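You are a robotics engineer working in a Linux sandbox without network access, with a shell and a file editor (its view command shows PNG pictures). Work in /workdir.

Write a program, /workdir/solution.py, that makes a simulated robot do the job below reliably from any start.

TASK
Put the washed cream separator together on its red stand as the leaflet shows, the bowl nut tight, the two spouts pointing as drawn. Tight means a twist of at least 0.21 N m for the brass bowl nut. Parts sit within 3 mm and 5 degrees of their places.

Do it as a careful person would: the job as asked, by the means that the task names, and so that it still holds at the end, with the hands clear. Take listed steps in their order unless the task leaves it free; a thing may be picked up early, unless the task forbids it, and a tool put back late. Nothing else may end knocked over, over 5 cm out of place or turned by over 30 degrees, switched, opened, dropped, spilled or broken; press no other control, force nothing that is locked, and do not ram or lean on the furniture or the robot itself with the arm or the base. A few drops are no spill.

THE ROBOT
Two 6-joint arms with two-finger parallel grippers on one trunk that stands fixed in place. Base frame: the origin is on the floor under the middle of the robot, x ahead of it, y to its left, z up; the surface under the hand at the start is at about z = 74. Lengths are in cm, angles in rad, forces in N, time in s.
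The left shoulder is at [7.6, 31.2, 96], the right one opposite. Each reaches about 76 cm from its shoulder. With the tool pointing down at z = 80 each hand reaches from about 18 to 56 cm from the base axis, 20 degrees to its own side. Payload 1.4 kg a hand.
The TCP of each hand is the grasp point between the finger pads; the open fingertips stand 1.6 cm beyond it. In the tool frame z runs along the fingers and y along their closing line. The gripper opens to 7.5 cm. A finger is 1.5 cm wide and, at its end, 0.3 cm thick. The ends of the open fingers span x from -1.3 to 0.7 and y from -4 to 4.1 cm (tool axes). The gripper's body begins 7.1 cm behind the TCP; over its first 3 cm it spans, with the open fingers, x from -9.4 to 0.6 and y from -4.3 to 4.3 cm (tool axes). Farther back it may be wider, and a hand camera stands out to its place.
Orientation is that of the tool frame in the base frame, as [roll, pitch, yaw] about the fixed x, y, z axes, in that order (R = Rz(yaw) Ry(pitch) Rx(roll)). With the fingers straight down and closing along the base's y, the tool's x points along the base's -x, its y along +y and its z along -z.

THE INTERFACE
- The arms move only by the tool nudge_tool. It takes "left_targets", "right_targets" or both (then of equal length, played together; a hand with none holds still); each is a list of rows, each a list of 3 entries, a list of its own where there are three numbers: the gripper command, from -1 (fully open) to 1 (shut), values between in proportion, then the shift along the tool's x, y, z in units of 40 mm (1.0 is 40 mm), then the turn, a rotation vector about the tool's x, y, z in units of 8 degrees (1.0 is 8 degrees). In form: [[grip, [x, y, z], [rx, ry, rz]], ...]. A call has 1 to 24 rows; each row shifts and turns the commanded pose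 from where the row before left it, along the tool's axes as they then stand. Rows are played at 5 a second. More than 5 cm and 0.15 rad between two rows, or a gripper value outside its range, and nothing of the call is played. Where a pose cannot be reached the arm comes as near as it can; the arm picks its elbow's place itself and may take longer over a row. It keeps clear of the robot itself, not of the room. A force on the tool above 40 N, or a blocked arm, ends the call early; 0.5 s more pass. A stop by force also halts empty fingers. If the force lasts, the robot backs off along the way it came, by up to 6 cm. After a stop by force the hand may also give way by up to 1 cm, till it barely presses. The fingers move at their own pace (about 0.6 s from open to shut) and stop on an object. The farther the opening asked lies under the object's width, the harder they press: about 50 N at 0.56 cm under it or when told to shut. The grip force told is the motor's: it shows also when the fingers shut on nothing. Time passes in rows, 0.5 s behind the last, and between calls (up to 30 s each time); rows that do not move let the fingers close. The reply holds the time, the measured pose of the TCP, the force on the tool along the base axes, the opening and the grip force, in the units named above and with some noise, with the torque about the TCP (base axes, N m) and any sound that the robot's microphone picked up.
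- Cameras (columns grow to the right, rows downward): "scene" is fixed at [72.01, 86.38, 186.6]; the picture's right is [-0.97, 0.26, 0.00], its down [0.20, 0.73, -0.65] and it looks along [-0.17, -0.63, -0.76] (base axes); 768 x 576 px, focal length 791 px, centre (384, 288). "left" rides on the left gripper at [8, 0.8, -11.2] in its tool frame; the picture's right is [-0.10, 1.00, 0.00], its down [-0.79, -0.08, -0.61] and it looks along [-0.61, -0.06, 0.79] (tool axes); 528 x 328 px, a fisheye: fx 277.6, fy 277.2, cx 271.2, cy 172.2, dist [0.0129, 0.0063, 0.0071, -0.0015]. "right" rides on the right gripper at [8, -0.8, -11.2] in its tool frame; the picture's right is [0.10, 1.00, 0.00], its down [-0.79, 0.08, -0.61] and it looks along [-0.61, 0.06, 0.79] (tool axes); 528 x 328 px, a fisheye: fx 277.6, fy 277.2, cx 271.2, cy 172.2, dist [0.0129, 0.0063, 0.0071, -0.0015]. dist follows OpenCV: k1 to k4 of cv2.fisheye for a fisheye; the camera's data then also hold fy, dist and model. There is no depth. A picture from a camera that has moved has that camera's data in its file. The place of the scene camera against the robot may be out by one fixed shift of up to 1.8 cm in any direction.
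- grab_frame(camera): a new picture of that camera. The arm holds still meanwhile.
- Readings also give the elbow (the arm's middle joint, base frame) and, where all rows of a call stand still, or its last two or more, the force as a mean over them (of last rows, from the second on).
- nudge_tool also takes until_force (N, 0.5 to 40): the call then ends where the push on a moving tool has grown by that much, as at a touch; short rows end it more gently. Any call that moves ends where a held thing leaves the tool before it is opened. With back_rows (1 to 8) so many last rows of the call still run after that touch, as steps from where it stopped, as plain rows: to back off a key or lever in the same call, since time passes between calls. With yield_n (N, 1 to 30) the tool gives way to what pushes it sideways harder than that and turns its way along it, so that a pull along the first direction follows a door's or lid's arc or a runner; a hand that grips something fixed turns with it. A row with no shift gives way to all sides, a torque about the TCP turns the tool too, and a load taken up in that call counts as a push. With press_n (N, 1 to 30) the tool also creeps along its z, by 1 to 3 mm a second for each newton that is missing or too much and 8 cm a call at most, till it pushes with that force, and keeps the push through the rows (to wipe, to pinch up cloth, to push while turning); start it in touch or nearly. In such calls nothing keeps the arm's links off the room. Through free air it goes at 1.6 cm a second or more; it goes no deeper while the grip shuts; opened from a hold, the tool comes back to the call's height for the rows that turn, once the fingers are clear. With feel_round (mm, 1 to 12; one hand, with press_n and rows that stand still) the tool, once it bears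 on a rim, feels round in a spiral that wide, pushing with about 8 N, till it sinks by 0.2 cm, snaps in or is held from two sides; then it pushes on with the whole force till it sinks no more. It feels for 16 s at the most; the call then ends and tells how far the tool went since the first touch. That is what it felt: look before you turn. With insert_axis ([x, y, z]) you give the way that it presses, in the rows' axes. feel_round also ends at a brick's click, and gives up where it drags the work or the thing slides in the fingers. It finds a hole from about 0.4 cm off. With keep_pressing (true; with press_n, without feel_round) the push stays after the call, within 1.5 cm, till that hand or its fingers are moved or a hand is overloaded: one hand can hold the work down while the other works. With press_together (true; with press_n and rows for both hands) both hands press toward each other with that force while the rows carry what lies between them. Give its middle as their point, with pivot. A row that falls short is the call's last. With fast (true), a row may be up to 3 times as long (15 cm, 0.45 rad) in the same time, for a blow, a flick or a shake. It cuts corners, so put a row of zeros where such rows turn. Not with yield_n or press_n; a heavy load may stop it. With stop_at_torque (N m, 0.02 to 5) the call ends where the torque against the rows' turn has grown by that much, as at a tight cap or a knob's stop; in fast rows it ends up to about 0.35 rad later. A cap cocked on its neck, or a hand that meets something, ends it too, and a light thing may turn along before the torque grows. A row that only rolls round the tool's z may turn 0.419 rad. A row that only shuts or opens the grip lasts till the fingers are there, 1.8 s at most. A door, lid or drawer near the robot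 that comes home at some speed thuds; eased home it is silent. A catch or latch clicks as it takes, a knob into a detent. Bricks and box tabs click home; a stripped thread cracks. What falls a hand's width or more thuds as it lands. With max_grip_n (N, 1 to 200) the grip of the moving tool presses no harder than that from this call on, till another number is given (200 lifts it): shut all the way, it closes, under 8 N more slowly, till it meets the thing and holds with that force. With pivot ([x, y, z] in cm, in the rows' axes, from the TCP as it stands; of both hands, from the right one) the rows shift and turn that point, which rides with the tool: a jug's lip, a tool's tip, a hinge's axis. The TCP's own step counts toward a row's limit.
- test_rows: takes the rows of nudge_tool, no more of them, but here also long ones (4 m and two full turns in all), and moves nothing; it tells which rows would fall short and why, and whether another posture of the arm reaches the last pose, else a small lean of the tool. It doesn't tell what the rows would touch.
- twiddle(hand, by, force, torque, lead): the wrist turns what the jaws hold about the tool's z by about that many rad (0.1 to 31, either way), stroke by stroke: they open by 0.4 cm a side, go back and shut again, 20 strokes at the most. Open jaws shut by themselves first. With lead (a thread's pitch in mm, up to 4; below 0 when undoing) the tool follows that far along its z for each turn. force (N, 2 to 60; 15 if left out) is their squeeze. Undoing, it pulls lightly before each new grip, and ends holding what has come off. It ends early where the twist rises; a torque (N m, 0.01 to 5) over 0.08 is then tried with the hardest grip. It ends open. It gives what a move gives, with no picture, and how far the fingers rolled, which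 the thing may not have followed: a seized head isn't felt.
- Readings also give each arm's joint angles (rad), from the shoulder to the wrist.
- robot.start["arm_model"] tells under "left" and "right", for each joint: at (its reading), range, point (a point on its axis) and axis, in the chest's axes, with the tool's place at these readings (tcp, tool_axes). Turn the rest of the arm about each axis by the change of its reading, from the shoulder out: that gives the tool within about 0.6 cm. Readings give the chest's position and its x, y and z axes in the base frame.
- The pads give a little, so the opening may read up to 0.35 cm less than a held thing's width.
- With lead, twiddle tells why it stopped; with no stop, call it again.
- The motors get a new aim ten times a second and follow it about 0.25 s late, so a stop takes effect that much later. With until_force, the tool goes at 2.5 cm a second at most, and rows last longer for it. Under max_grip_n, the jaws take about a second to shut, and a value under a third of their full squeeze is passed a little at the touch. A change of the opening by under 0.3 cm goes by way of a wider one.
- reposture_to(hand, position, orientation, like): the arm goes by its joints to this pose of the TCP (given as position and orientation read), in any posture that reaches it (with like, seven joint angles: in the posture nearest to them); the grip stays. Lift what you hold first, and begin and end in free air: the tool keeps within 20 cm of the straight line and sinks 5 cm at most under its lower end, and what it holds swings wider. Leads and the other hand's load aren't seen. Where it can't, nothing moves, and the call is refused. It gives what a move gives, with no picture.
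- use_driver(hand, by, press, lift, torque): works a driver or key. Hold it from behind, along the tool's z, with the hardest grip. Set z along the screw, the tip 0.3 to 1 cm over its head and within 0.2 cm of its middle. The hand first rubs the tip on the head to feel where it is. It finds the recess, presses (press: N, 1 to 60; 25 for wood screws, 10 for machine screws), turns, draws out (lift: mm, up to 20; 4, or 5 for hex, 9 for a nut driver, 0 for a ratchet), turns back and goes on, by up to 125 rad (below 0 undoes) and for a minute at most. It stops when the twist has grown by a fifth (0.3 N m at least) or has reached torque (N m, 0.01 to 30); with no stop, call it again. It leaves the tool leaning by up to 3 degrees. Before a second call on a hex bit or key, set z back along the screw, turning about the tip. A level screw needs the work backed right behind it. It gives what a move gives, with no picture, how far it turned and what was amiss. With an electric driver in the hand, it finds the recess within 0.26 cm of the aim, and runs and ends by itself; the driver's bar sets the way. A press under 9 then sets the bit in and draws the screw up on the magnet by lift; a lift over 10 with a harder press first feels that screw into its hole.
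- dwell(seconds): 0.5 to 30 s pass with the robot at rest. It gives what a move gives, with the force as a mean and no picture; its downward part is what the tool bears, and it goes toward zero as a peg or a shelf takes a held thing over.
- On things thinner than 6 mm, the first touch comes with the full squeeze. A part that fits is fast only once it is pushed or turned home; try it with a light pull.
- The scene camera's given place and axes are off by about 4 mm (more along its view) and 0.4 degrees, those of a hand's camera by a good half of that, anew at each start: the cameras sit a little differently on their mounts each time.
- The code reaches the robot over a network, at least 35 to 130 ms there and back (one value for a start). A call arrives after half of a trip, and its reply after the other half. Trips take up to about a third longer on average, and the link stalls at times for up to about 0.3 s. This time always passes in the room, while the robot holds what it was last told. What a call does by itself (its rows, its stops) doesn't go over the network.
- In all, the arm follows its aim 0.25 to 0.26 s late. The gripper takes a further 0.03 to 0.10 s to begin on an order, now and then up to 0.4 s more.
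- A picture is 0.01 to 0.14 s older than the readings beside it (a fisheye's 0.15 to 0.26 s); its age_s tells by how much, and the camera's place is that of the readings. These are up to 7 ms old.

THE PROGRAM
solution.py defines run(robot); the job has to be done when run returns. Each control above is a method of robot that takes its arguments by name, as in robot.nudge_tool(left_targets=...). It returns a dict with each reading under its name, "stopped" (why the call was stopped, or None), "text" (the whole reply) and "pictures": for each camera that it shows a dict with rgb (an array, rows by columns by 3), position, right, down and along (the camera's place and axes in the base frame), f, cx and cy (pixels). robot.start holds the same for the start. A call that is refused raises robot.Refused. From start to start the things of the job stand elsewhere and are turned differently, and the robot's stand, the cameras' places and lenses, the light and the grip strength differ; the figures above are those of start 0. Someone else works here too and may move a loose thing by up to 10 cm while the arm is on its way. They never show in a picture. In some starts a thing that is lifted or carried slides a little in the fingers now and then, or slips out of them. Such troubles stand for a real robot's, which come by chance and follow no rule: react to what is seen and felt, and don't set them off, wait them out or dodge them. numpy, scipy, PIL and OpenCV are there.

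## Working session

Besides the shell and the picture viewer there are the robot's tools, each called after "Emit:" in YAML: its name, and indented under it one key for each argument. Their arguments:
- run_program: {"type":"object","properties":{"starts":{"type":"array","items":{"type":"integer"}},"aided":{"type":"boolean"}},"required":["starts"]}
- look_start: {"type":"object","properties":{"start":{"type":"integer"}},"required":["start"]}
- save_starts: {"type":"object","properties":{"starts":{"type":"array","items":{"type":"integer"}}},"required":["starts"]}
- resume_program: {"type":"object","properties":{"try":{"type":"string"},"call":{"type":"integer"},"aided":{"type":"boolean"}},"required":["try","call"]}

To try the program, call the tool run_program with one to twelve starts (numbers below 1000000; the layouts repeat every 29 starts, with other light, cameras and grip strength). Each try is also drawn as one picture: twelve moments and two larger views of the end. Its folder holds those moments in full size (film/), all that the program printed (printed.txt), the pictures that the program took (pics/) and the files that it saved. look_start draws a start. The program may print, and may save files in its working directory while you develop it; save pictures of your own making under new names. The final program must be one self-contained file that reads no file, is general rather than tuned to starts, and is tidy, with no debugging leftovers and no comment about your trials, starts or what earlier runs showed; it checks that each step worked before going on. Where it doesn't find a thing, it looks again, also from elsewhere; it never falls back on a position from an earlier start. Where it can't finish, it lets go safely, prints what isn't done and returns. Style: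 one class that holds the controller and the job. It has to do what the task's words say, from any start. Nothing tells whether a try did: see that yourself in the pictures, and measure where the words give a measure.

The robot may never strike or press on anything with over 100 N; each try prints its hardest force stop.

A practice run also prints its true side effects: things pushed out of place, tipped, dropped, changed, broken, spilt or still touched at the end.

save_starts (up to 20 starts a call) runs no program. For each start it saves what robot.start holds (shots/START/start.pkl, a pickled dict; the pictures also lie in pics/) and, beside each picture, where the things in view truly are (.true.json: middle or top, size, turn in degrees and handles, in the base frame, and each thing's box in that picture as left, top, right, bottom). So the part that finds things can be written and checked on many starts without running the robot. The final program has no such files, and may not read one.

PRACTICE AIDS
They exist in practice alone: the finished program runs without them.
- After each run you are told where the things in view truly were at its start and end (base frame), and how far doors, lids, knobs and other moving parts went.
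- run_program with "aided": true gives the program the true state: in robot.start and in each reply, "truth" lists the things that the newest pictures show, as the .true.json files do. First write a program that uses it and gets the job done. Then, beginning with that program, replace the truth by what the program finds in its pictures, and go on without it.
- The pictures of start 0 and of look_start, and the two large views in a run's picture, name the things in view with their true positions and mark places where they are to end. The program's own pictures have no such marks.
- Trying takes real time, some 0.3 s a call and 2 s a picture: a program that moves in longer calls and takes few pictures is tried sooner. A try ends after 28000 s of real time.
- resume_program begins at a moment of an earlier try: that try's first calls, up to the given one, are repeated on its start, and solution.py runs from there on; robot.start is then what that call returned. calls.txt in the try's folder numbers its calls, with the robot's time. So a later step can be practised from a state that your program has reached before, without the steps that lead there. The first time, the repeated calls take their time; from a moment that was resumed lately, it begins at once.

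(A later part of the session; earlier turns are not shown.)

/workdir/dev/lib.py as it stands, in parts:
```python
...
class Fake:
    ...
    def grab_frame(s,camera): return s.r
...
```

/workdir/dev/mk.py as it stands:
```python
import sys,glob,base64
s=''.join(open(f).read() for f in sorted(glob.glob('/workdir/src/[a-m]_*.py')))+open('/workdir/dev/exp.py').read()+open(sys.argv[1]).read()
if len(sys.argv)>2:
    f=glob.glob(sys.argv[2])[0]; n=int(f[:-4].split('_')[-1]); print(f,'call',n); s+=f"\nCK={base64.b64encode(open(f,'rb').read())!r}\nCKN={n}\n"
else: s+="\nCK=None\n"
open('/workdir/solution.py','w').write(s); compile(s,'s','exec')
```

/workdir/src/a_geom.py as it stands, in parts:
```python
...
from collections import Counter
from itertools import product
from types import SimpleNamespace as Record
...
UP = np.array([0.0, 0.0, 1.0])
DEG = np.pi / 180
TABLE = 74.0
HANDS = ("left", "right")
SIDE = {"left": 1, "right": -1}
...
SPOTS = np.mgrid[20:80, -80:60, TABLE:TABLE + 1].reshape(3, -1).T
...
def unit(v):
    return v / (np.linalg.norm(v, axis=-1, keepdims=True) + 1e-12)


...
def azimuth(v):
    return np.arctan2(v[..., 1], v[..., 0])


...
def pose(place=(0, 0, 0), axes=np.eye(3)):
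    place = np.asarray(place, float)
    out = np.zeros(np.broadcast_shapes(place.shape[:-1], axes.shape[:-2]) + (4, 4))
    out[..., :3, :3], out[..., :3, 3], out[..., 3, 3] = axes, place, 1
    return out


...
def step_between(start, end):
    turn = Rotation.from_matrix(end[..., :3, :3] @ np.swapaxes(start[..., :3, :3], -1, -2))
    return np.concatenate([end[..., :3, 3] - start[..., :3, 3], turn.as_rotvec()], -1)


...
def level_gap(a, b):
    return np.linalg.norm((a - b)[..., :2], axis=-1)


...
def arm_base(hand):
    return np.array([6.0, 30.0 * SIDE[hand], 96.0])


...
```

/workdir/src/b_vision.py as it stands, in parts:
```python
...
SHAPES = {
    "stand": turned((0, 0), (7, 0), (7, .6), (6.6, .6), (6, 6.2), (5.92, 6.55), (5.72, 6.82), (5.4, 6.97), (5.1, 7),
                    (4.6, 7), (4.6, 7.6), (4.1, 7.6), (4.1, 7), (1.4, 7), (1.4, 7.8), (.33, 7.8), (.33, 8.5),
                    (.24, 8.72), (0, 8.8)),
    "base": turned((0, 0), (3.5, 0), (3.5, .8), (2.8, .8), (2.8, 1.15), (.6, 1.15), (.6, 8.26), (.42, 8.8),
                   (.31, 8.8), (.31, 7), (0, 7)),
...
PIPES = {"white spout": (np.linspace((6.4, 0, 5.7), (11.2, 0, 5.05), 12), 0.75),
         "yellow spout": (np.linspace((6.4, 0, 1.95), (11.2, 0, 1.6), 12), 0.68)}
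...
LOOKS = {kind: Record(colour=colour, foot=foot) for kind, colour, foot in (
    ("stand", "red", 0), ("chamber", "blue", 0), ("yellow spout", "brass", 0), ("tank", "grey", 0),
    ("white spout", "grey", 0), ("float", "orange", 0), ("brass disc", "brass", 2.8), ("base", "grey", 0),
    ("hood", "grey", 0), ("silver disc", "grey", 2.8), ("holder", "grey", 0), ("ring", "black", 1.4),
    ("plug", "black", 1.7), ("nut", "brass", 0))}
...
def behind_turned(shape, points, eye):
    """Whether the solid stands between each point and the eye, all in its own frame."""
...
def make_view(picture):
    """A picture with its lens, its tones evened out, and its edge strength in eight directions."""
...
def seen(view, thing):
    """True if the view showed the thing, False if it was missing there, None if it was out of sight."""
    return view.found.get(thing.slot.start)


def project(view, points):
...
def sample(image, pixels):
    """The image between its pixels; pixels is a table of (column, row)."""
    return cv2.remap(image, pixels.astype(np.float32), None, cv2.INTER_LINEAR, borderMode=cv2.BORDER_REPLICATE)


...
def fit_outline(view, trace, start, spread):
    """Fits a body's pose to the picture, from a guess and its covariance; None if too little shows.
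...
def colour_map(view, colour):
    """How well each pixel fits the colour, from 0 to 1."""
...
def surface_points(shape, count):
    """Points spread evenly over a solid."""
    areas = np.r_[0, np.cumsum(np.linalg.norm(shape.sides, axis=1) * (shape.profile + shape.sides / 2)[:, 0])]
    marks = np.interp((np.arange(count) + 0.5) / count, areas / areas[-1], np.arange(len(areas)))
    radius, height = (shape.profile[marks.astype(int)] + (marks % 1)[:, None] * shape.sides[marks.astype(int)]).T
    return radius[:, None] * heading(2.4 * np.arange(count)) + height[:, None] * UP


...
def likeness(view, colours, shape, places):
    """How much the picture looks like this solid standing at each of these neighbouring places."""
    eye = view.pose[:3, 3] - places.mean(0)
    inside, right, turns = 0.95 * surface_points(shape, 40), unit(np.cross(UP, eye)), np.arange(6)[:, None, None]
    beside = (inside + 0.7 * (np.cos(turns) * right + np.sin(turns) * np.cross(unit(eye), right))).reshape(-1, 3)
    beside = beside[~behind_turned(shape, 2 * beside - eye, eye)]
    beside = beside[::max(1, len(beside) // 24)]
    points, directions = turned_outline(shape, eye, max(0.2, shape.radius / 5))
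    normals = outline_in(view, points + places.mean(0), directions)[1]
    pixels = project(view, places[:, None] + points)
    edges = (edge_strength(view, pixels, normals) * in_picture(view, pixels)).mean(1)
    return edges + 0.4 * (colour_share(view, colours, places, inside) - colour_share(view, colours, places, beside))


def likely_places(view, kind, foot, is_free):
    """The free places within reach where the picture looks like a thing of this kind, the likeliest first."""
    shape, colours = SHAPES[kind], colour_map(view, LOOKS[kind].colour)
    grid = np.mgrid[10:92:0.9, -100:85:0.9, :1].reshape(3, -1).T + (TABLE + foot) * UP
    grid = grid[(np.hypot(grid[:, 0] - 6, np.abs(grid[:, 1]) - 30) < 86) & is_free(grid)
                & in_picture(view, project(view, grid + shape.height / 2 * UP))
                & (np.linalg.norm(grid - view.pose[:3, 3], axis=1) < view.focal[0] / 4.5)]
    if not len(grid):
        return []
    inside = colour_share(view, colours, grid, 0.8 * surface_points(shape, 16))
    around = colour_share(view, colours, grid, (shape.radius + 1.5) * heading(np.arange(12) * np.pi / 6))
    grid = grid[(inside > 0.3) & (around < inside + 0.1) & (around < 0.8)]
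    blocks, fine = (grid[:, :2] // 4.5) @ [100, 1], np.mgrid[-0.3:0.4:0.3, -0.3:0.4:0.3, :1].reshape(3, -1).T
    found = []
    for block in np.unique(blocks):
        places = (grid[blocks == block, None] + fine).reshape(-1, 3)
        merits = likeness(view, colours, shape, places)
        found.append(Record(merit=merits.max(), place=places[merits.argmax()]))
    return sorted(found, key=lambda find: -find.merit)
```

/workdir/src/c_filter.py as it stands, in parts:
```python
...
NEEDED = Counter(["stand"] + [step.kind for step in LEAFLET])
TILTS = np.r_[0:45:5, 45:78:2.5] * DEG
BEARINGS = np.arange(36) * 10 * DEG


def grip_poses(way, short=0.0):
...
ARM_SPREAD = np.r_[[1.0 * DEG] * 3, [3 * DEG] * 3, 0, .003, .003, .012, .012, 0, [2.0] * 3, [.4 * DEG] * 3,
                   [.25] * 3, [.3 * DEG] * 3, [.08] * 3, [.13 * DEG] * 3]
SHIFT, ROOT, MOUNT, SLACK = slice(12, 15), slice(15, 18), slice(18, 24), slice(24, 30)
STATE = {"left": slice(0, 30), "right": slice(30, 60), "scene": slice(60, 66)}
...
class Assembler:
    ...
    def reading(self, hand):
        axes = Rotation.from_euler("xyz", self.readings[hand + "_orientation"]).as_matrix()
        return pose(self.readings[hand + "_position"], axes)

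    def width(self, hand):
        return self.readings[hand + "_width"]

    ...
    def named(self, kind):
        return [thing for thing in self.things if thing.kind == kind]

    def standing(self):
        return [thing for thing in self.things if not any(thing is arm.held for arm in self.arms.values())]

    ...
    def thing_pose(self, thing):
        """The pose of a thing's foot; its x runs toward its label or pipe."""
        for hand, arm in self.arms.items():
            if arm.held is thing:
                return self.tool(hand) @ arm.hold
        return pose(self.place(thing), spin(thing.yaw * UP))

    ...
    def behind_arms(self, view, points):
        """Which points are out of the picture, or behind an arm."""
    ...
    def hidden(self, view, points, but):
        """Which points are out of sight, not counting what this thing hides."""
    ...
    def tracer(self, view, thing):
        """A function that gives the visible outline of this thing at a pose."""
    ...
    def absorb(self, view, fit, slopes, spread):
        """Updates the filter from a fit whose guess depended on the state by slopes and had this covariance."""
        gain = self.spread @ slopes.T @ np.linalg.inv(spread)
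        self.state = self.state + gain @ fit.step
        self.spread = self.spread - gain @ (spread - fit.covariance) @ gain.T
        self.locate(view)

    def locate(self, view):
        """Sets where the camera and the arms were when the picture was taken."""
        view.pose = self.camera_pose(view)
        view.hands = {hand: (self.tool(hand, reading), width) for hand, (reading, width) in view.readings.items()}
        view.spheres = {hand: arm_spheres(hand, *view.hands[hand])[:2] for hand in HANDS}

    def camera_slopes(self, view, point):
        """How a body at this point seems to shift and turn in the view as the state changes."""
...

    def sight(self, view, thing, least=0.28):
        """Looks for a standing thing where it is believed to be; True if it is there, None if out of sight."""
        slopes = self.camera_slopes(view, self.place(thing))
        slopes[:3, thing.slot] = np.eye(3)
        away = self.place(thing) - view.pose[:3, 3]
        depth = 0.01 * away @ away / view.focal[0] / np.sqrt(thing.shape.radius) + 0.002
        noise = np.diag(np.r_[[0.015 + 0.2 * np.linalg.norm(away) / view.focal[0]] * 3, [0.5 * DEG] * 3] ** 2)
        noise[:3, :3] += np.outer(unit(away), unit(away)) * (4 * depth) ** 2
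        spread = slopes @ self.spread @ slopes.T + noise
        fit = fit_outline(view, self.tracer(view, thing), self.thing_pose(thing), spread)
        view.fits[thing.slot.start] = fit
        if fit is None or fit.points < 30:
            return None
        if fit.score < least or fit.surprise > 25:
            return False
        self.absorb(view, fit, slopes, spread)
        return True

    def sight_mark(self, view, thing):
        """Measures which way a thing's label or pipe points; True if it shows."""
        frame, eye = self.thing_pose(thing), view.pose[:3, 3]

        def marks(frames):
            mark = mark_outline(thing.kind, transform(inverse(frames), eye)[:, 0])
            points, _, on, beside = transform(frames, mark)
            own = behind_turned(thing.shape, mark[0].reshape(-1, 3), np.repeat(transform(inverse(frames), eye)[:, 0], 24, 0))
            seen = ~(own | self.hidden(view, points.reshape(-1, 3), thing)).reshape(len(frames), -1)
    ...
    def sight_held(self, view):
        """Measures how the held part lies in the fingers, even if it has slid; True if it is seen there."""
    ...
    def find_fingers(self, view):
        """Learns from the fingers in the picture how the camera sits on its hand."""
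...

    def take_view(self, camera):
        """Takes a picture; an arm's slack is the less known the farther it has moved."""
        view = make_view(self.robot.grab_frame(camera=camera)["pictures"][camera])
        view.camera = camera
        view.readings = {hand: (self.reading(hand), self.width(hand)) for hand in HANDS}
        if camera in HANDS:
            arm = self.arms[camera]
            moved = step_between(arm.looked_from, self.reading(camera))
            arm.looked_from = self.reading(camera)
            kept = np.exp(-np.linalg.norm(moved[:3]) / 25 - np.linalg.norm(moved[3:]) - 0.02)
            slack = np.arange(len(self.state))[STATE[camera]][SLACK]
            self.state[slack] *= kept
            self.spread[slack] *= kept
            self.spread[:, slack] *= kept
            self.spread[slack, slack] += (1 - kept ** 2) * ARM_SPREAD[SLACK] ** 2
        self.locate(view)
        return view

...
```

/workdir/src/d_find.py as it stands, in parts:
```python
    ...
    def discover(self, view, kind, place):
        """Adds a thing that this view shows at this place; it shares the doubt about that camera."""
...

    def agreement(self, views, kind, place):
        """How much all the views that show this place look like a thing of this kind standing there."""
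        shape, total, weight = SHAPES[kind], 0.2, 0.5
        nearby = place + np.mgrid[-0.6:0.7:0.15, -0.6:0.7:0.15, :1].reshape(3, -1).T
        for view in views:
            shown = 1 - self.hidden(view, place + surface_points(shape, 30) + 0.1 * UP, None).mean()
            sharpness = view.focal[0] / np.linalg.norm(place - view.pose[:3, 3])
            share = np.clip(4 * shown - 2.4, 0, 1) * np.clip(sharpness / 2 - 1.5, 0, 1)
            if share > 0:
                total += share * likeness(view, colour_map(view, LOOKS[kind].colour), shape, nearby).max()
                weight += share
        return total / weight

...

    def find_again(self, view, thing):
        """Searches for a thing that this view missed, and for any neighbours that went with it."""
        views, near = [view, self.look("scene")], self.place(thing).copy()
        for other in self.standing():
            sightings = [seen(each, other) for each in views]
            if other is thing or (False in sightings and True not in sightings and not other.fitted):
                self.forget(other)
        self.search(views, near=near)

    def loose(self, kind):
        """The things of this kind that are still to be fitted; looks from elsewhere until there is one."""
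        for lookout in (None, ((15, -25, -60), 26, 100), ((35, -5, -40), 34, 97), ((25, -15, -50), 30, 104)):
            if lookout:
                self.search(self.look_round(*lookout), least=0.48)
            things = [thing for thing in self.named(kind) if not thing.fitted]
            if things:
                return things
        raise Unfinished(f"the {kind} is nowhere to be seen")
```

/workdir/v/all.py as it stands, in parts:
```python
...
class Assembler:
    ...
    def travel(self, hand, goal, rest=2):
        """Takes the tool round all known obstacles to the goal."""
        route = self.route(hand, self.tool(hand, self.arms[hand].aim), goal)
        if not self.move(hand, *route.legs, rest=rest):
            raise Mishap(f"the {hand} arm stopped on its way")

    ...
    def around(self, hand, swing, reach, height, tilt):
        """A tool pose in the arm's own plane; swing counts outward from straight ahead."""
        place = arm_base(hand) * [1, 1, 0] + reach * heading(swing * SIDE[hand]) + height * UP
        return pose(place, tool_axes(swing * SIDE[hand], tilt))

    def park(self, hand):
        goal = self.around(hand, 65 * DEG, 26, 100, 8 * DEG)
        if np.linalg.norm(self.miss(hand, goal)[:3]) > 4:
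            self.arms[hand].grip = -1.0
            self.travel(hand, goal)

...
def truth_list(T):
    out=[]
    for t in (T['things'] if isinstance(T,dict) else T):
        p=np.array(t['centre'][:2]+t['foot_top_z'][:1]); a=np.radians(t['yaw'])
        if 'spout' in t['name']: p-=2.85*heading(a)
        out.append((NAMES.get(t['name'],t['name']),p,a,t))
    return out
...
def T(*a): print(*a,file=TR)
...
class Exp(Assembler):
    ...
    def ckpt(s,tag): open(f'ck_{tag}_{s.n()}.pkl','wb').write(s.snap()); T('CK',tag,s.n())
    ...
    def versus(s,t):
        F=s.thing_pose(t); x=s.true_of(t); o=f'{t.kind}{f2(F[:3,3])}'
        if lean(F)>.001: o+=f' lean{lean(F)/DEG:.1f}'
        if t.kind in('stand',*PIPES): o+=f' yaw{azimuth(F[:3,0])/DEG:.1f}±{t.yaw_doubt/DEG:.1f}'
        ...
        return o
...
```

View /workdir/v/a.jpg

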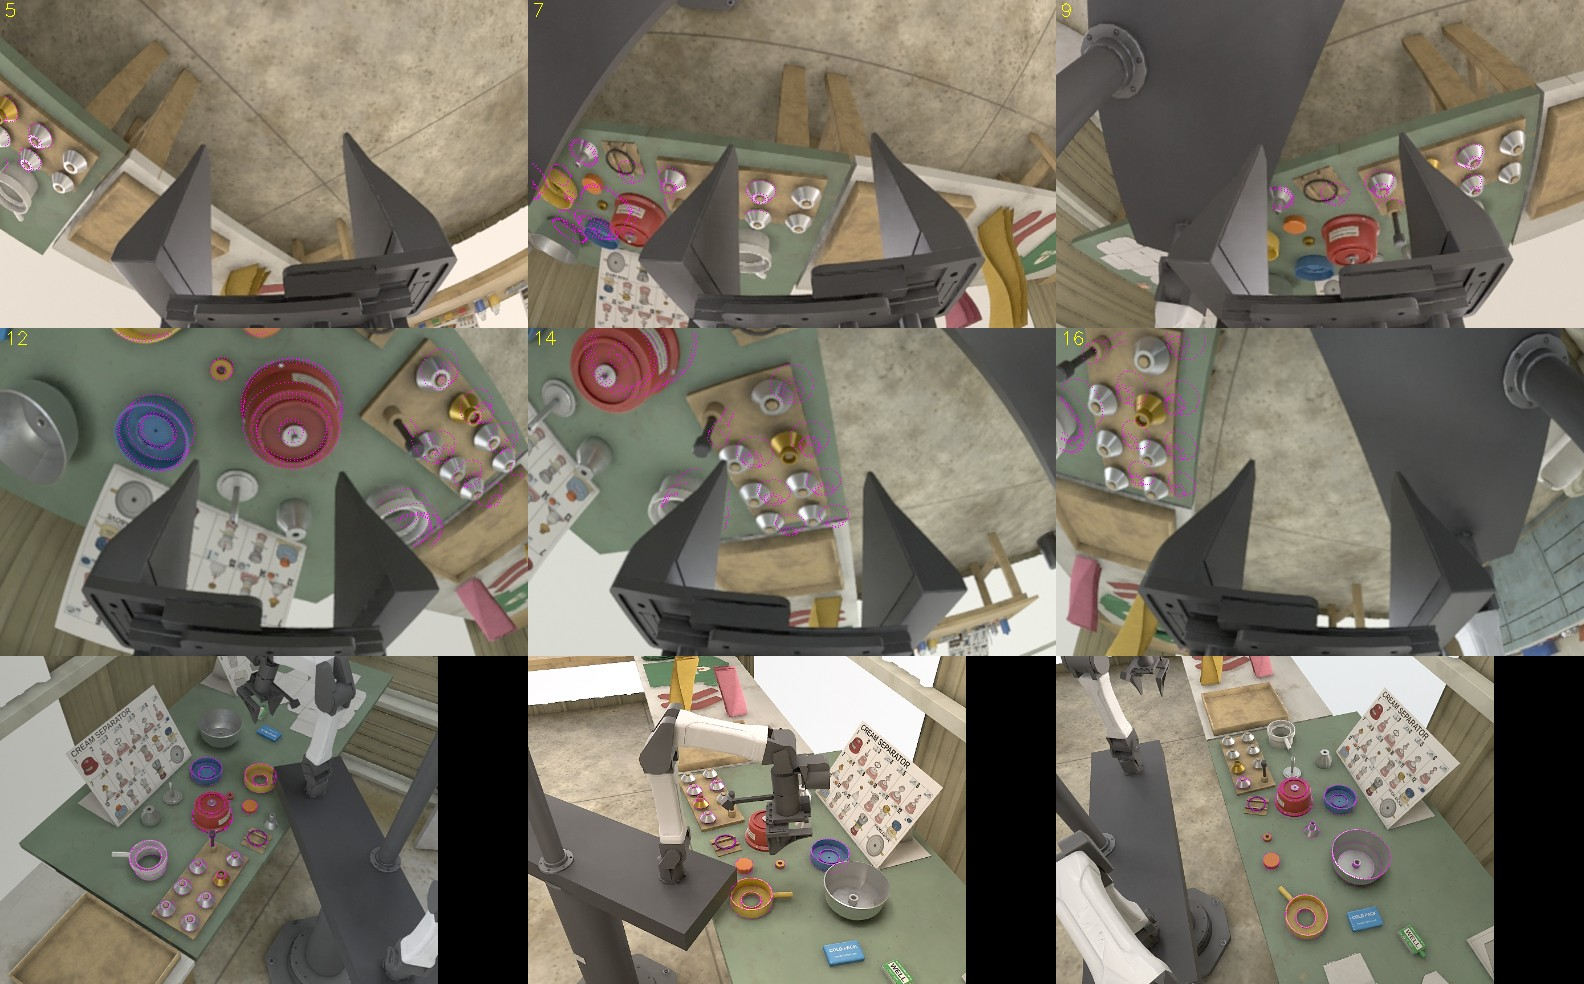

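```bash
cd /workdir; python - <<'E'
p='/workdir/src/c_filter.py'; s=open(p).read()
old=s[s.index("    def sight(self, view, thing, least=0.28):"):s.index("    def sight_mark(")]
new='''    def sight(self, view, thing):
        """Looks for a standing thing where it is believed to be; True if it is there, None if out of sight."""
        slopes = self.camera_slopes(view, self.place(thing))
        slopes[:3, thing.slot] = np.eye(3)
        away = self.place(thing) - view.pose[:3, 3]
        depth = 0.01 * away @ away / view.focal[0] / np.sqrt(thing.shape.radius) + 0.002
        noise = np.diag(np.r_[[0.015 + 0.2 * np.linalg.norm(away) / view.focal[0]] * 3, [0.5 * DEG] * 3] ** 2)
        noise[:3, :3] += np.outer(unit(away), unit(away)) * (4 * depth) ** 2
        spread = slopes @ self.spread @ slopes.T + noise
        across = np.cross(np.eye(3), unit(away))
        doubt = np.sqrt(np.linalg.eigvalsh(across @ spread[:3, :3] @ across.T)[-1])
        if doubt > 0.5 * thing.shape.radius + 0.3 and thing.kind != "stand":
            return None
        fit = fit_outline(view, self.tracer(view, thing), self.thing_pose(thing), spread)
        view.fits[thing.slot.start] = fit
        if fit is None or fit.points < 30 + 30 * min(doubt, 2):
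            return None
        if fit.score < 0.28 + 0.1 * min(doubt, 1.2) or fit.surprise > 25:
            return False
        self.absorb(view, fit, slopes, spread)
        return True

'''
s=s.replace(old,new)
old=s[s.index("    def take_view("):]
new='''    def take_view(self, camera, picture=None):
        """Takes a picture; an arm's slack is the less known the farther it has moved."""
        view = make_view(picture or self.robot.grab_frame(camera=camera)["pictures"][camera])
        view.camera = camera
        view.readings = {hand: (self.reading(hand), self.width(hand)) for hand in HANDS}
        if camera in HANDS:
            arm = self.arms[camera]
            moved = step_between(arm.looked_from, self.reading(camera))
            arm.looked_from = self.reading(camera)
            kept = np.exp(-np.linalg.norm(moved[:3]) / 25 - np.linalg.norm(moved[3:]) - 0.02)
            slack = np.arange(len(self.state))[STATE[camera]][SLACK]
            self.state[slack] *= kept
            self.spread[slack] *= kept
            self.spread[:, slack] *= kept
            self.spread[slack, slack] += (1 - kept ** 2) * ARM_SPREAD[SLACK] ** 2
        self.locate(view)
        return view

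    def examine(self, view, things):
        """Measures the places of these things, and again if that has shifted the camera far."""
        spread = self.spread
        for _ in range(3):
            self.spread = spread
            self.locate(view)
            before = view.pose
            for thing in sorted(things, key=lambda t: (t.kind != "stand", -t.shape.radius)):
                if np.linalg.norm(self.place(thing) - view.pose[:3, 3]) < view.focal[0] / 3.6:
                    view.found[thing.slot.start] = self.sight(view, thing)
            if np.linalg.norm(step_between(before, view.pose)[3:]) < 1.2 * DEG:
                break
        for thing in things:
            if seen(view, thing) and thing.kind in ("stand", *PIPES) and thing.yaw_doubt > 0.4 * DEG:
                self.sight_mark(view, thing)

    def look(self, camera):
        """Takes a picture and learns from it where arm, held part and the things in view are."""
        view = self.take_view(camera)
        held = self.arms[camera].held if camera in HANDS else None
        if held:
            view.found[held.slot.start] = self.sight_held(view)
        elif camera in HANDS and self.width(camera) > 7.3:
            self.find_fingers(view)
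        self.examine(view, self.standing())
        if held and held.kind in PIPES and seen(view, held):
            self.sight_mark(view, held)
        return view
'''
s=s.replace(old,new); open(p,'w').write(s)
p='/workdir/src/b_vision.py'; s=open(p).read()
s=s.replace("    beside = beside[~behind_turned(shape, 2 * beside - eye, eye)]\n    beside = beside[::max(1, len(beside) // 24)]","    beside = beside[np.argsort(behind_turned(shape, 2 * beside - eye, eye), kind=\"stable\")]\n    beside = beside[:24]") if 0 else s
s=s.replace("    beside = beside[~behind_turned(shape, 2 * beside - eye, eye)]\n","    beside = np.vstack([beside[~behind_turned(shape, 2 * beside - eye, eye)], (shape.radius + 1) * right])\n")
s=s.replace("& (np.linalg.norm(grid - view.pose[:3, 3], axis=1) < view.focal[0] / 4.5)]","& (np.linalg.norm(grid - view.pose[:3, 3], axis=1) < view.focal[0] / 3.9)]")
open(p,'w').write(s)
p='/workdir/src/d_find.py'; s=open(p).read()
s=s[:s.index("    def agreement(")]+'''    def agreement(self, views, source, kind, place):
        """How much all the views that show this place look like a thing of this kind standing there."""
        shape, total, weight = SHAPES[kind], 0.2, 0.5
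        nearby = place + np.mgrid[-0.6:0.7:0.15, -0.6:0.7:0.15, :1].reshape(3, -1).T
        for view in views:
            if view is source or (any(view.found.values()) and any(source.found.values())):
                shown = 1 - self.hidden(view, place + surface_points(shape, 30) + 0.1 * UP, None).mean()
                sharpness = view.focal[0] / np.linalg.norm(place - view.pose[:3, 3])
                share = np.clip(4 * shown - 2.4, 0, 1) * np.clip(sharpness / 2 - 1.4, 0, 1)
                if share > 0:
                    total += share * likeness(view, colour_map(view, LOOKS[kind].colour), shape, nearby).max()
                    weight += share
        return total / weight

    def is_free(self, kind, near, places):
        free = level_gap(places, places if near is None else near) < 16
        for other in self.standing():
            free &= level_gap(places, self.place(other)) > SHAPES[kind].radius + other.shape.radius - 0.6
        return free

    def missing(self, kind):
        return NEEDED[kind] - len(self.named(kind))

    def search(self, views, kinds=LOOKS, least=0.58, near=None):
        """Adds the missing things that these views show, anywhere or within reach of a shove from near."""
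        finds = []
        for view in views:
            self.locate(view)
        for kind, view in product(filter(self.missing, kinds), views):
            for foot in {LOOKS[kind].foot} if near is None else {LOOKS[kind].foot, 0}:
                places = likely_places(view, kind, foot, partial(self.is_free, kind, near))
                finds += [(self.agreement(views, view, kind, find.place), kind, view, find.place)
                          for find in places[:2 * self.missing(kind) + 4] if find.merit > least]
        for merit, kind, view, place in sorted(finds, key=lambda find: -find[0]):
            if merit > least and self.missing(kind) and self.is_free(kind, near, place):
                thing = self.discover(view, kind, place)
                for other in sorted(views, key=lambda other: other is not view):
                    self.examine(other, [thing])

    def note_bare_table(self, view):
        pixels = project(view, SPOTS)
        green = sample(colour_map(view, "table"), pixels[None])[0] > 0.5
        self.bare_table |= green & ~self.behind_arms(view, SPOTS)

    def look_round(self, lookouts):
        """Pictures from each hand, at these swings from the stand's direction, tilts and stand-offs."""
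        views = []
        for hand in HANDS:
            stands = [self.place(stand) for stand in self.named("stand")] or [np.array([48.0, 0, TABLE])]
            way = stands[0] - arm_base(hand)
            for swing, tilt, standoff in lookouts:
                swing = max(azimuth(way) * SIDE[hand] + swing * DEG, -65 * DEG)
                reach = np.clip(np.hypot(*way[:2]) - standoff, 27, 45)
                self.travel(hand, self.around(hand, swing, reach, 101, tilt * DEG), rest=3)
                views.append(self.look(hand))
            self.park(hand)
        return views

    def survey(self):
        """Finds the stand and the parts."""
        views = [self.take_view("scene", self.robot.start["pictures"]["scene"])]
        for hand in HANDS:
            self.park(hand)
        views.append(self.look("scene"))
        self.search(views, ["stand"])
        self.search(views, ["chamber", "yellow spout", "float"], least=0.7)
        views += self.look_round(LOOKOUTS[0])
        self.views = views

'''+s[s.index("    def find_again("):]
s=s.replace('''for lookout in (None, ((15, -25, -60), 26, 100), ((35, -5, -40), 34, 97), ((25, -15, -50), 30, 104)):
            if lookout:
                self.search(self.look_round(*lookout), least=0.48)''','''for lookouts in (None, *LOOKOUTS):
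            if lookouts:
                self.search(self.look_round(lookouts) + [self.look("scene")], least=0.5)''')
open(p,'w').write(s)
p='/workdir/src/c_filter.py'; s=open(p).read()
s=s.replace("BEARINGS = np.arange(36) * 10 * DEG\n","BEARINGS = np.arange(36) * 10 * DEG\nLOOKOUTS = (((0, 22, 24), (-35, 18, 30), (0, 3, 30), (40, 18, 30)), ((15, 30, 12), (-20, 25, 15), (55, 20, 20)))\n")
open(p,'w').write(s)
p='/workdir/src/a_geom.py'; s=open(p).read()
s=s.replace("from itertools","from functools import partial\nfrom itertools"); open(p,'w').write(s)
E
cat > dev/k1.py <<'E'
def job(A):
    A.survey(); del A.views; A.ckpt('survey'); tr=[]
    for n,k,r,_ in A.robot.log:
        if n in('grab_frame','start'): tr+=truth_list(r.get('truth',[]))
    A.robot.truth=tr; bad=[]
    for t in A.things:
        T(A.versus(t))
E
cd dev; python mk.py k1.py; python - <<'E'
from lib import *
# distinct kinds of layouts by stand position are unknown here; just list far/near ones
E
```

```text
(no output)
```

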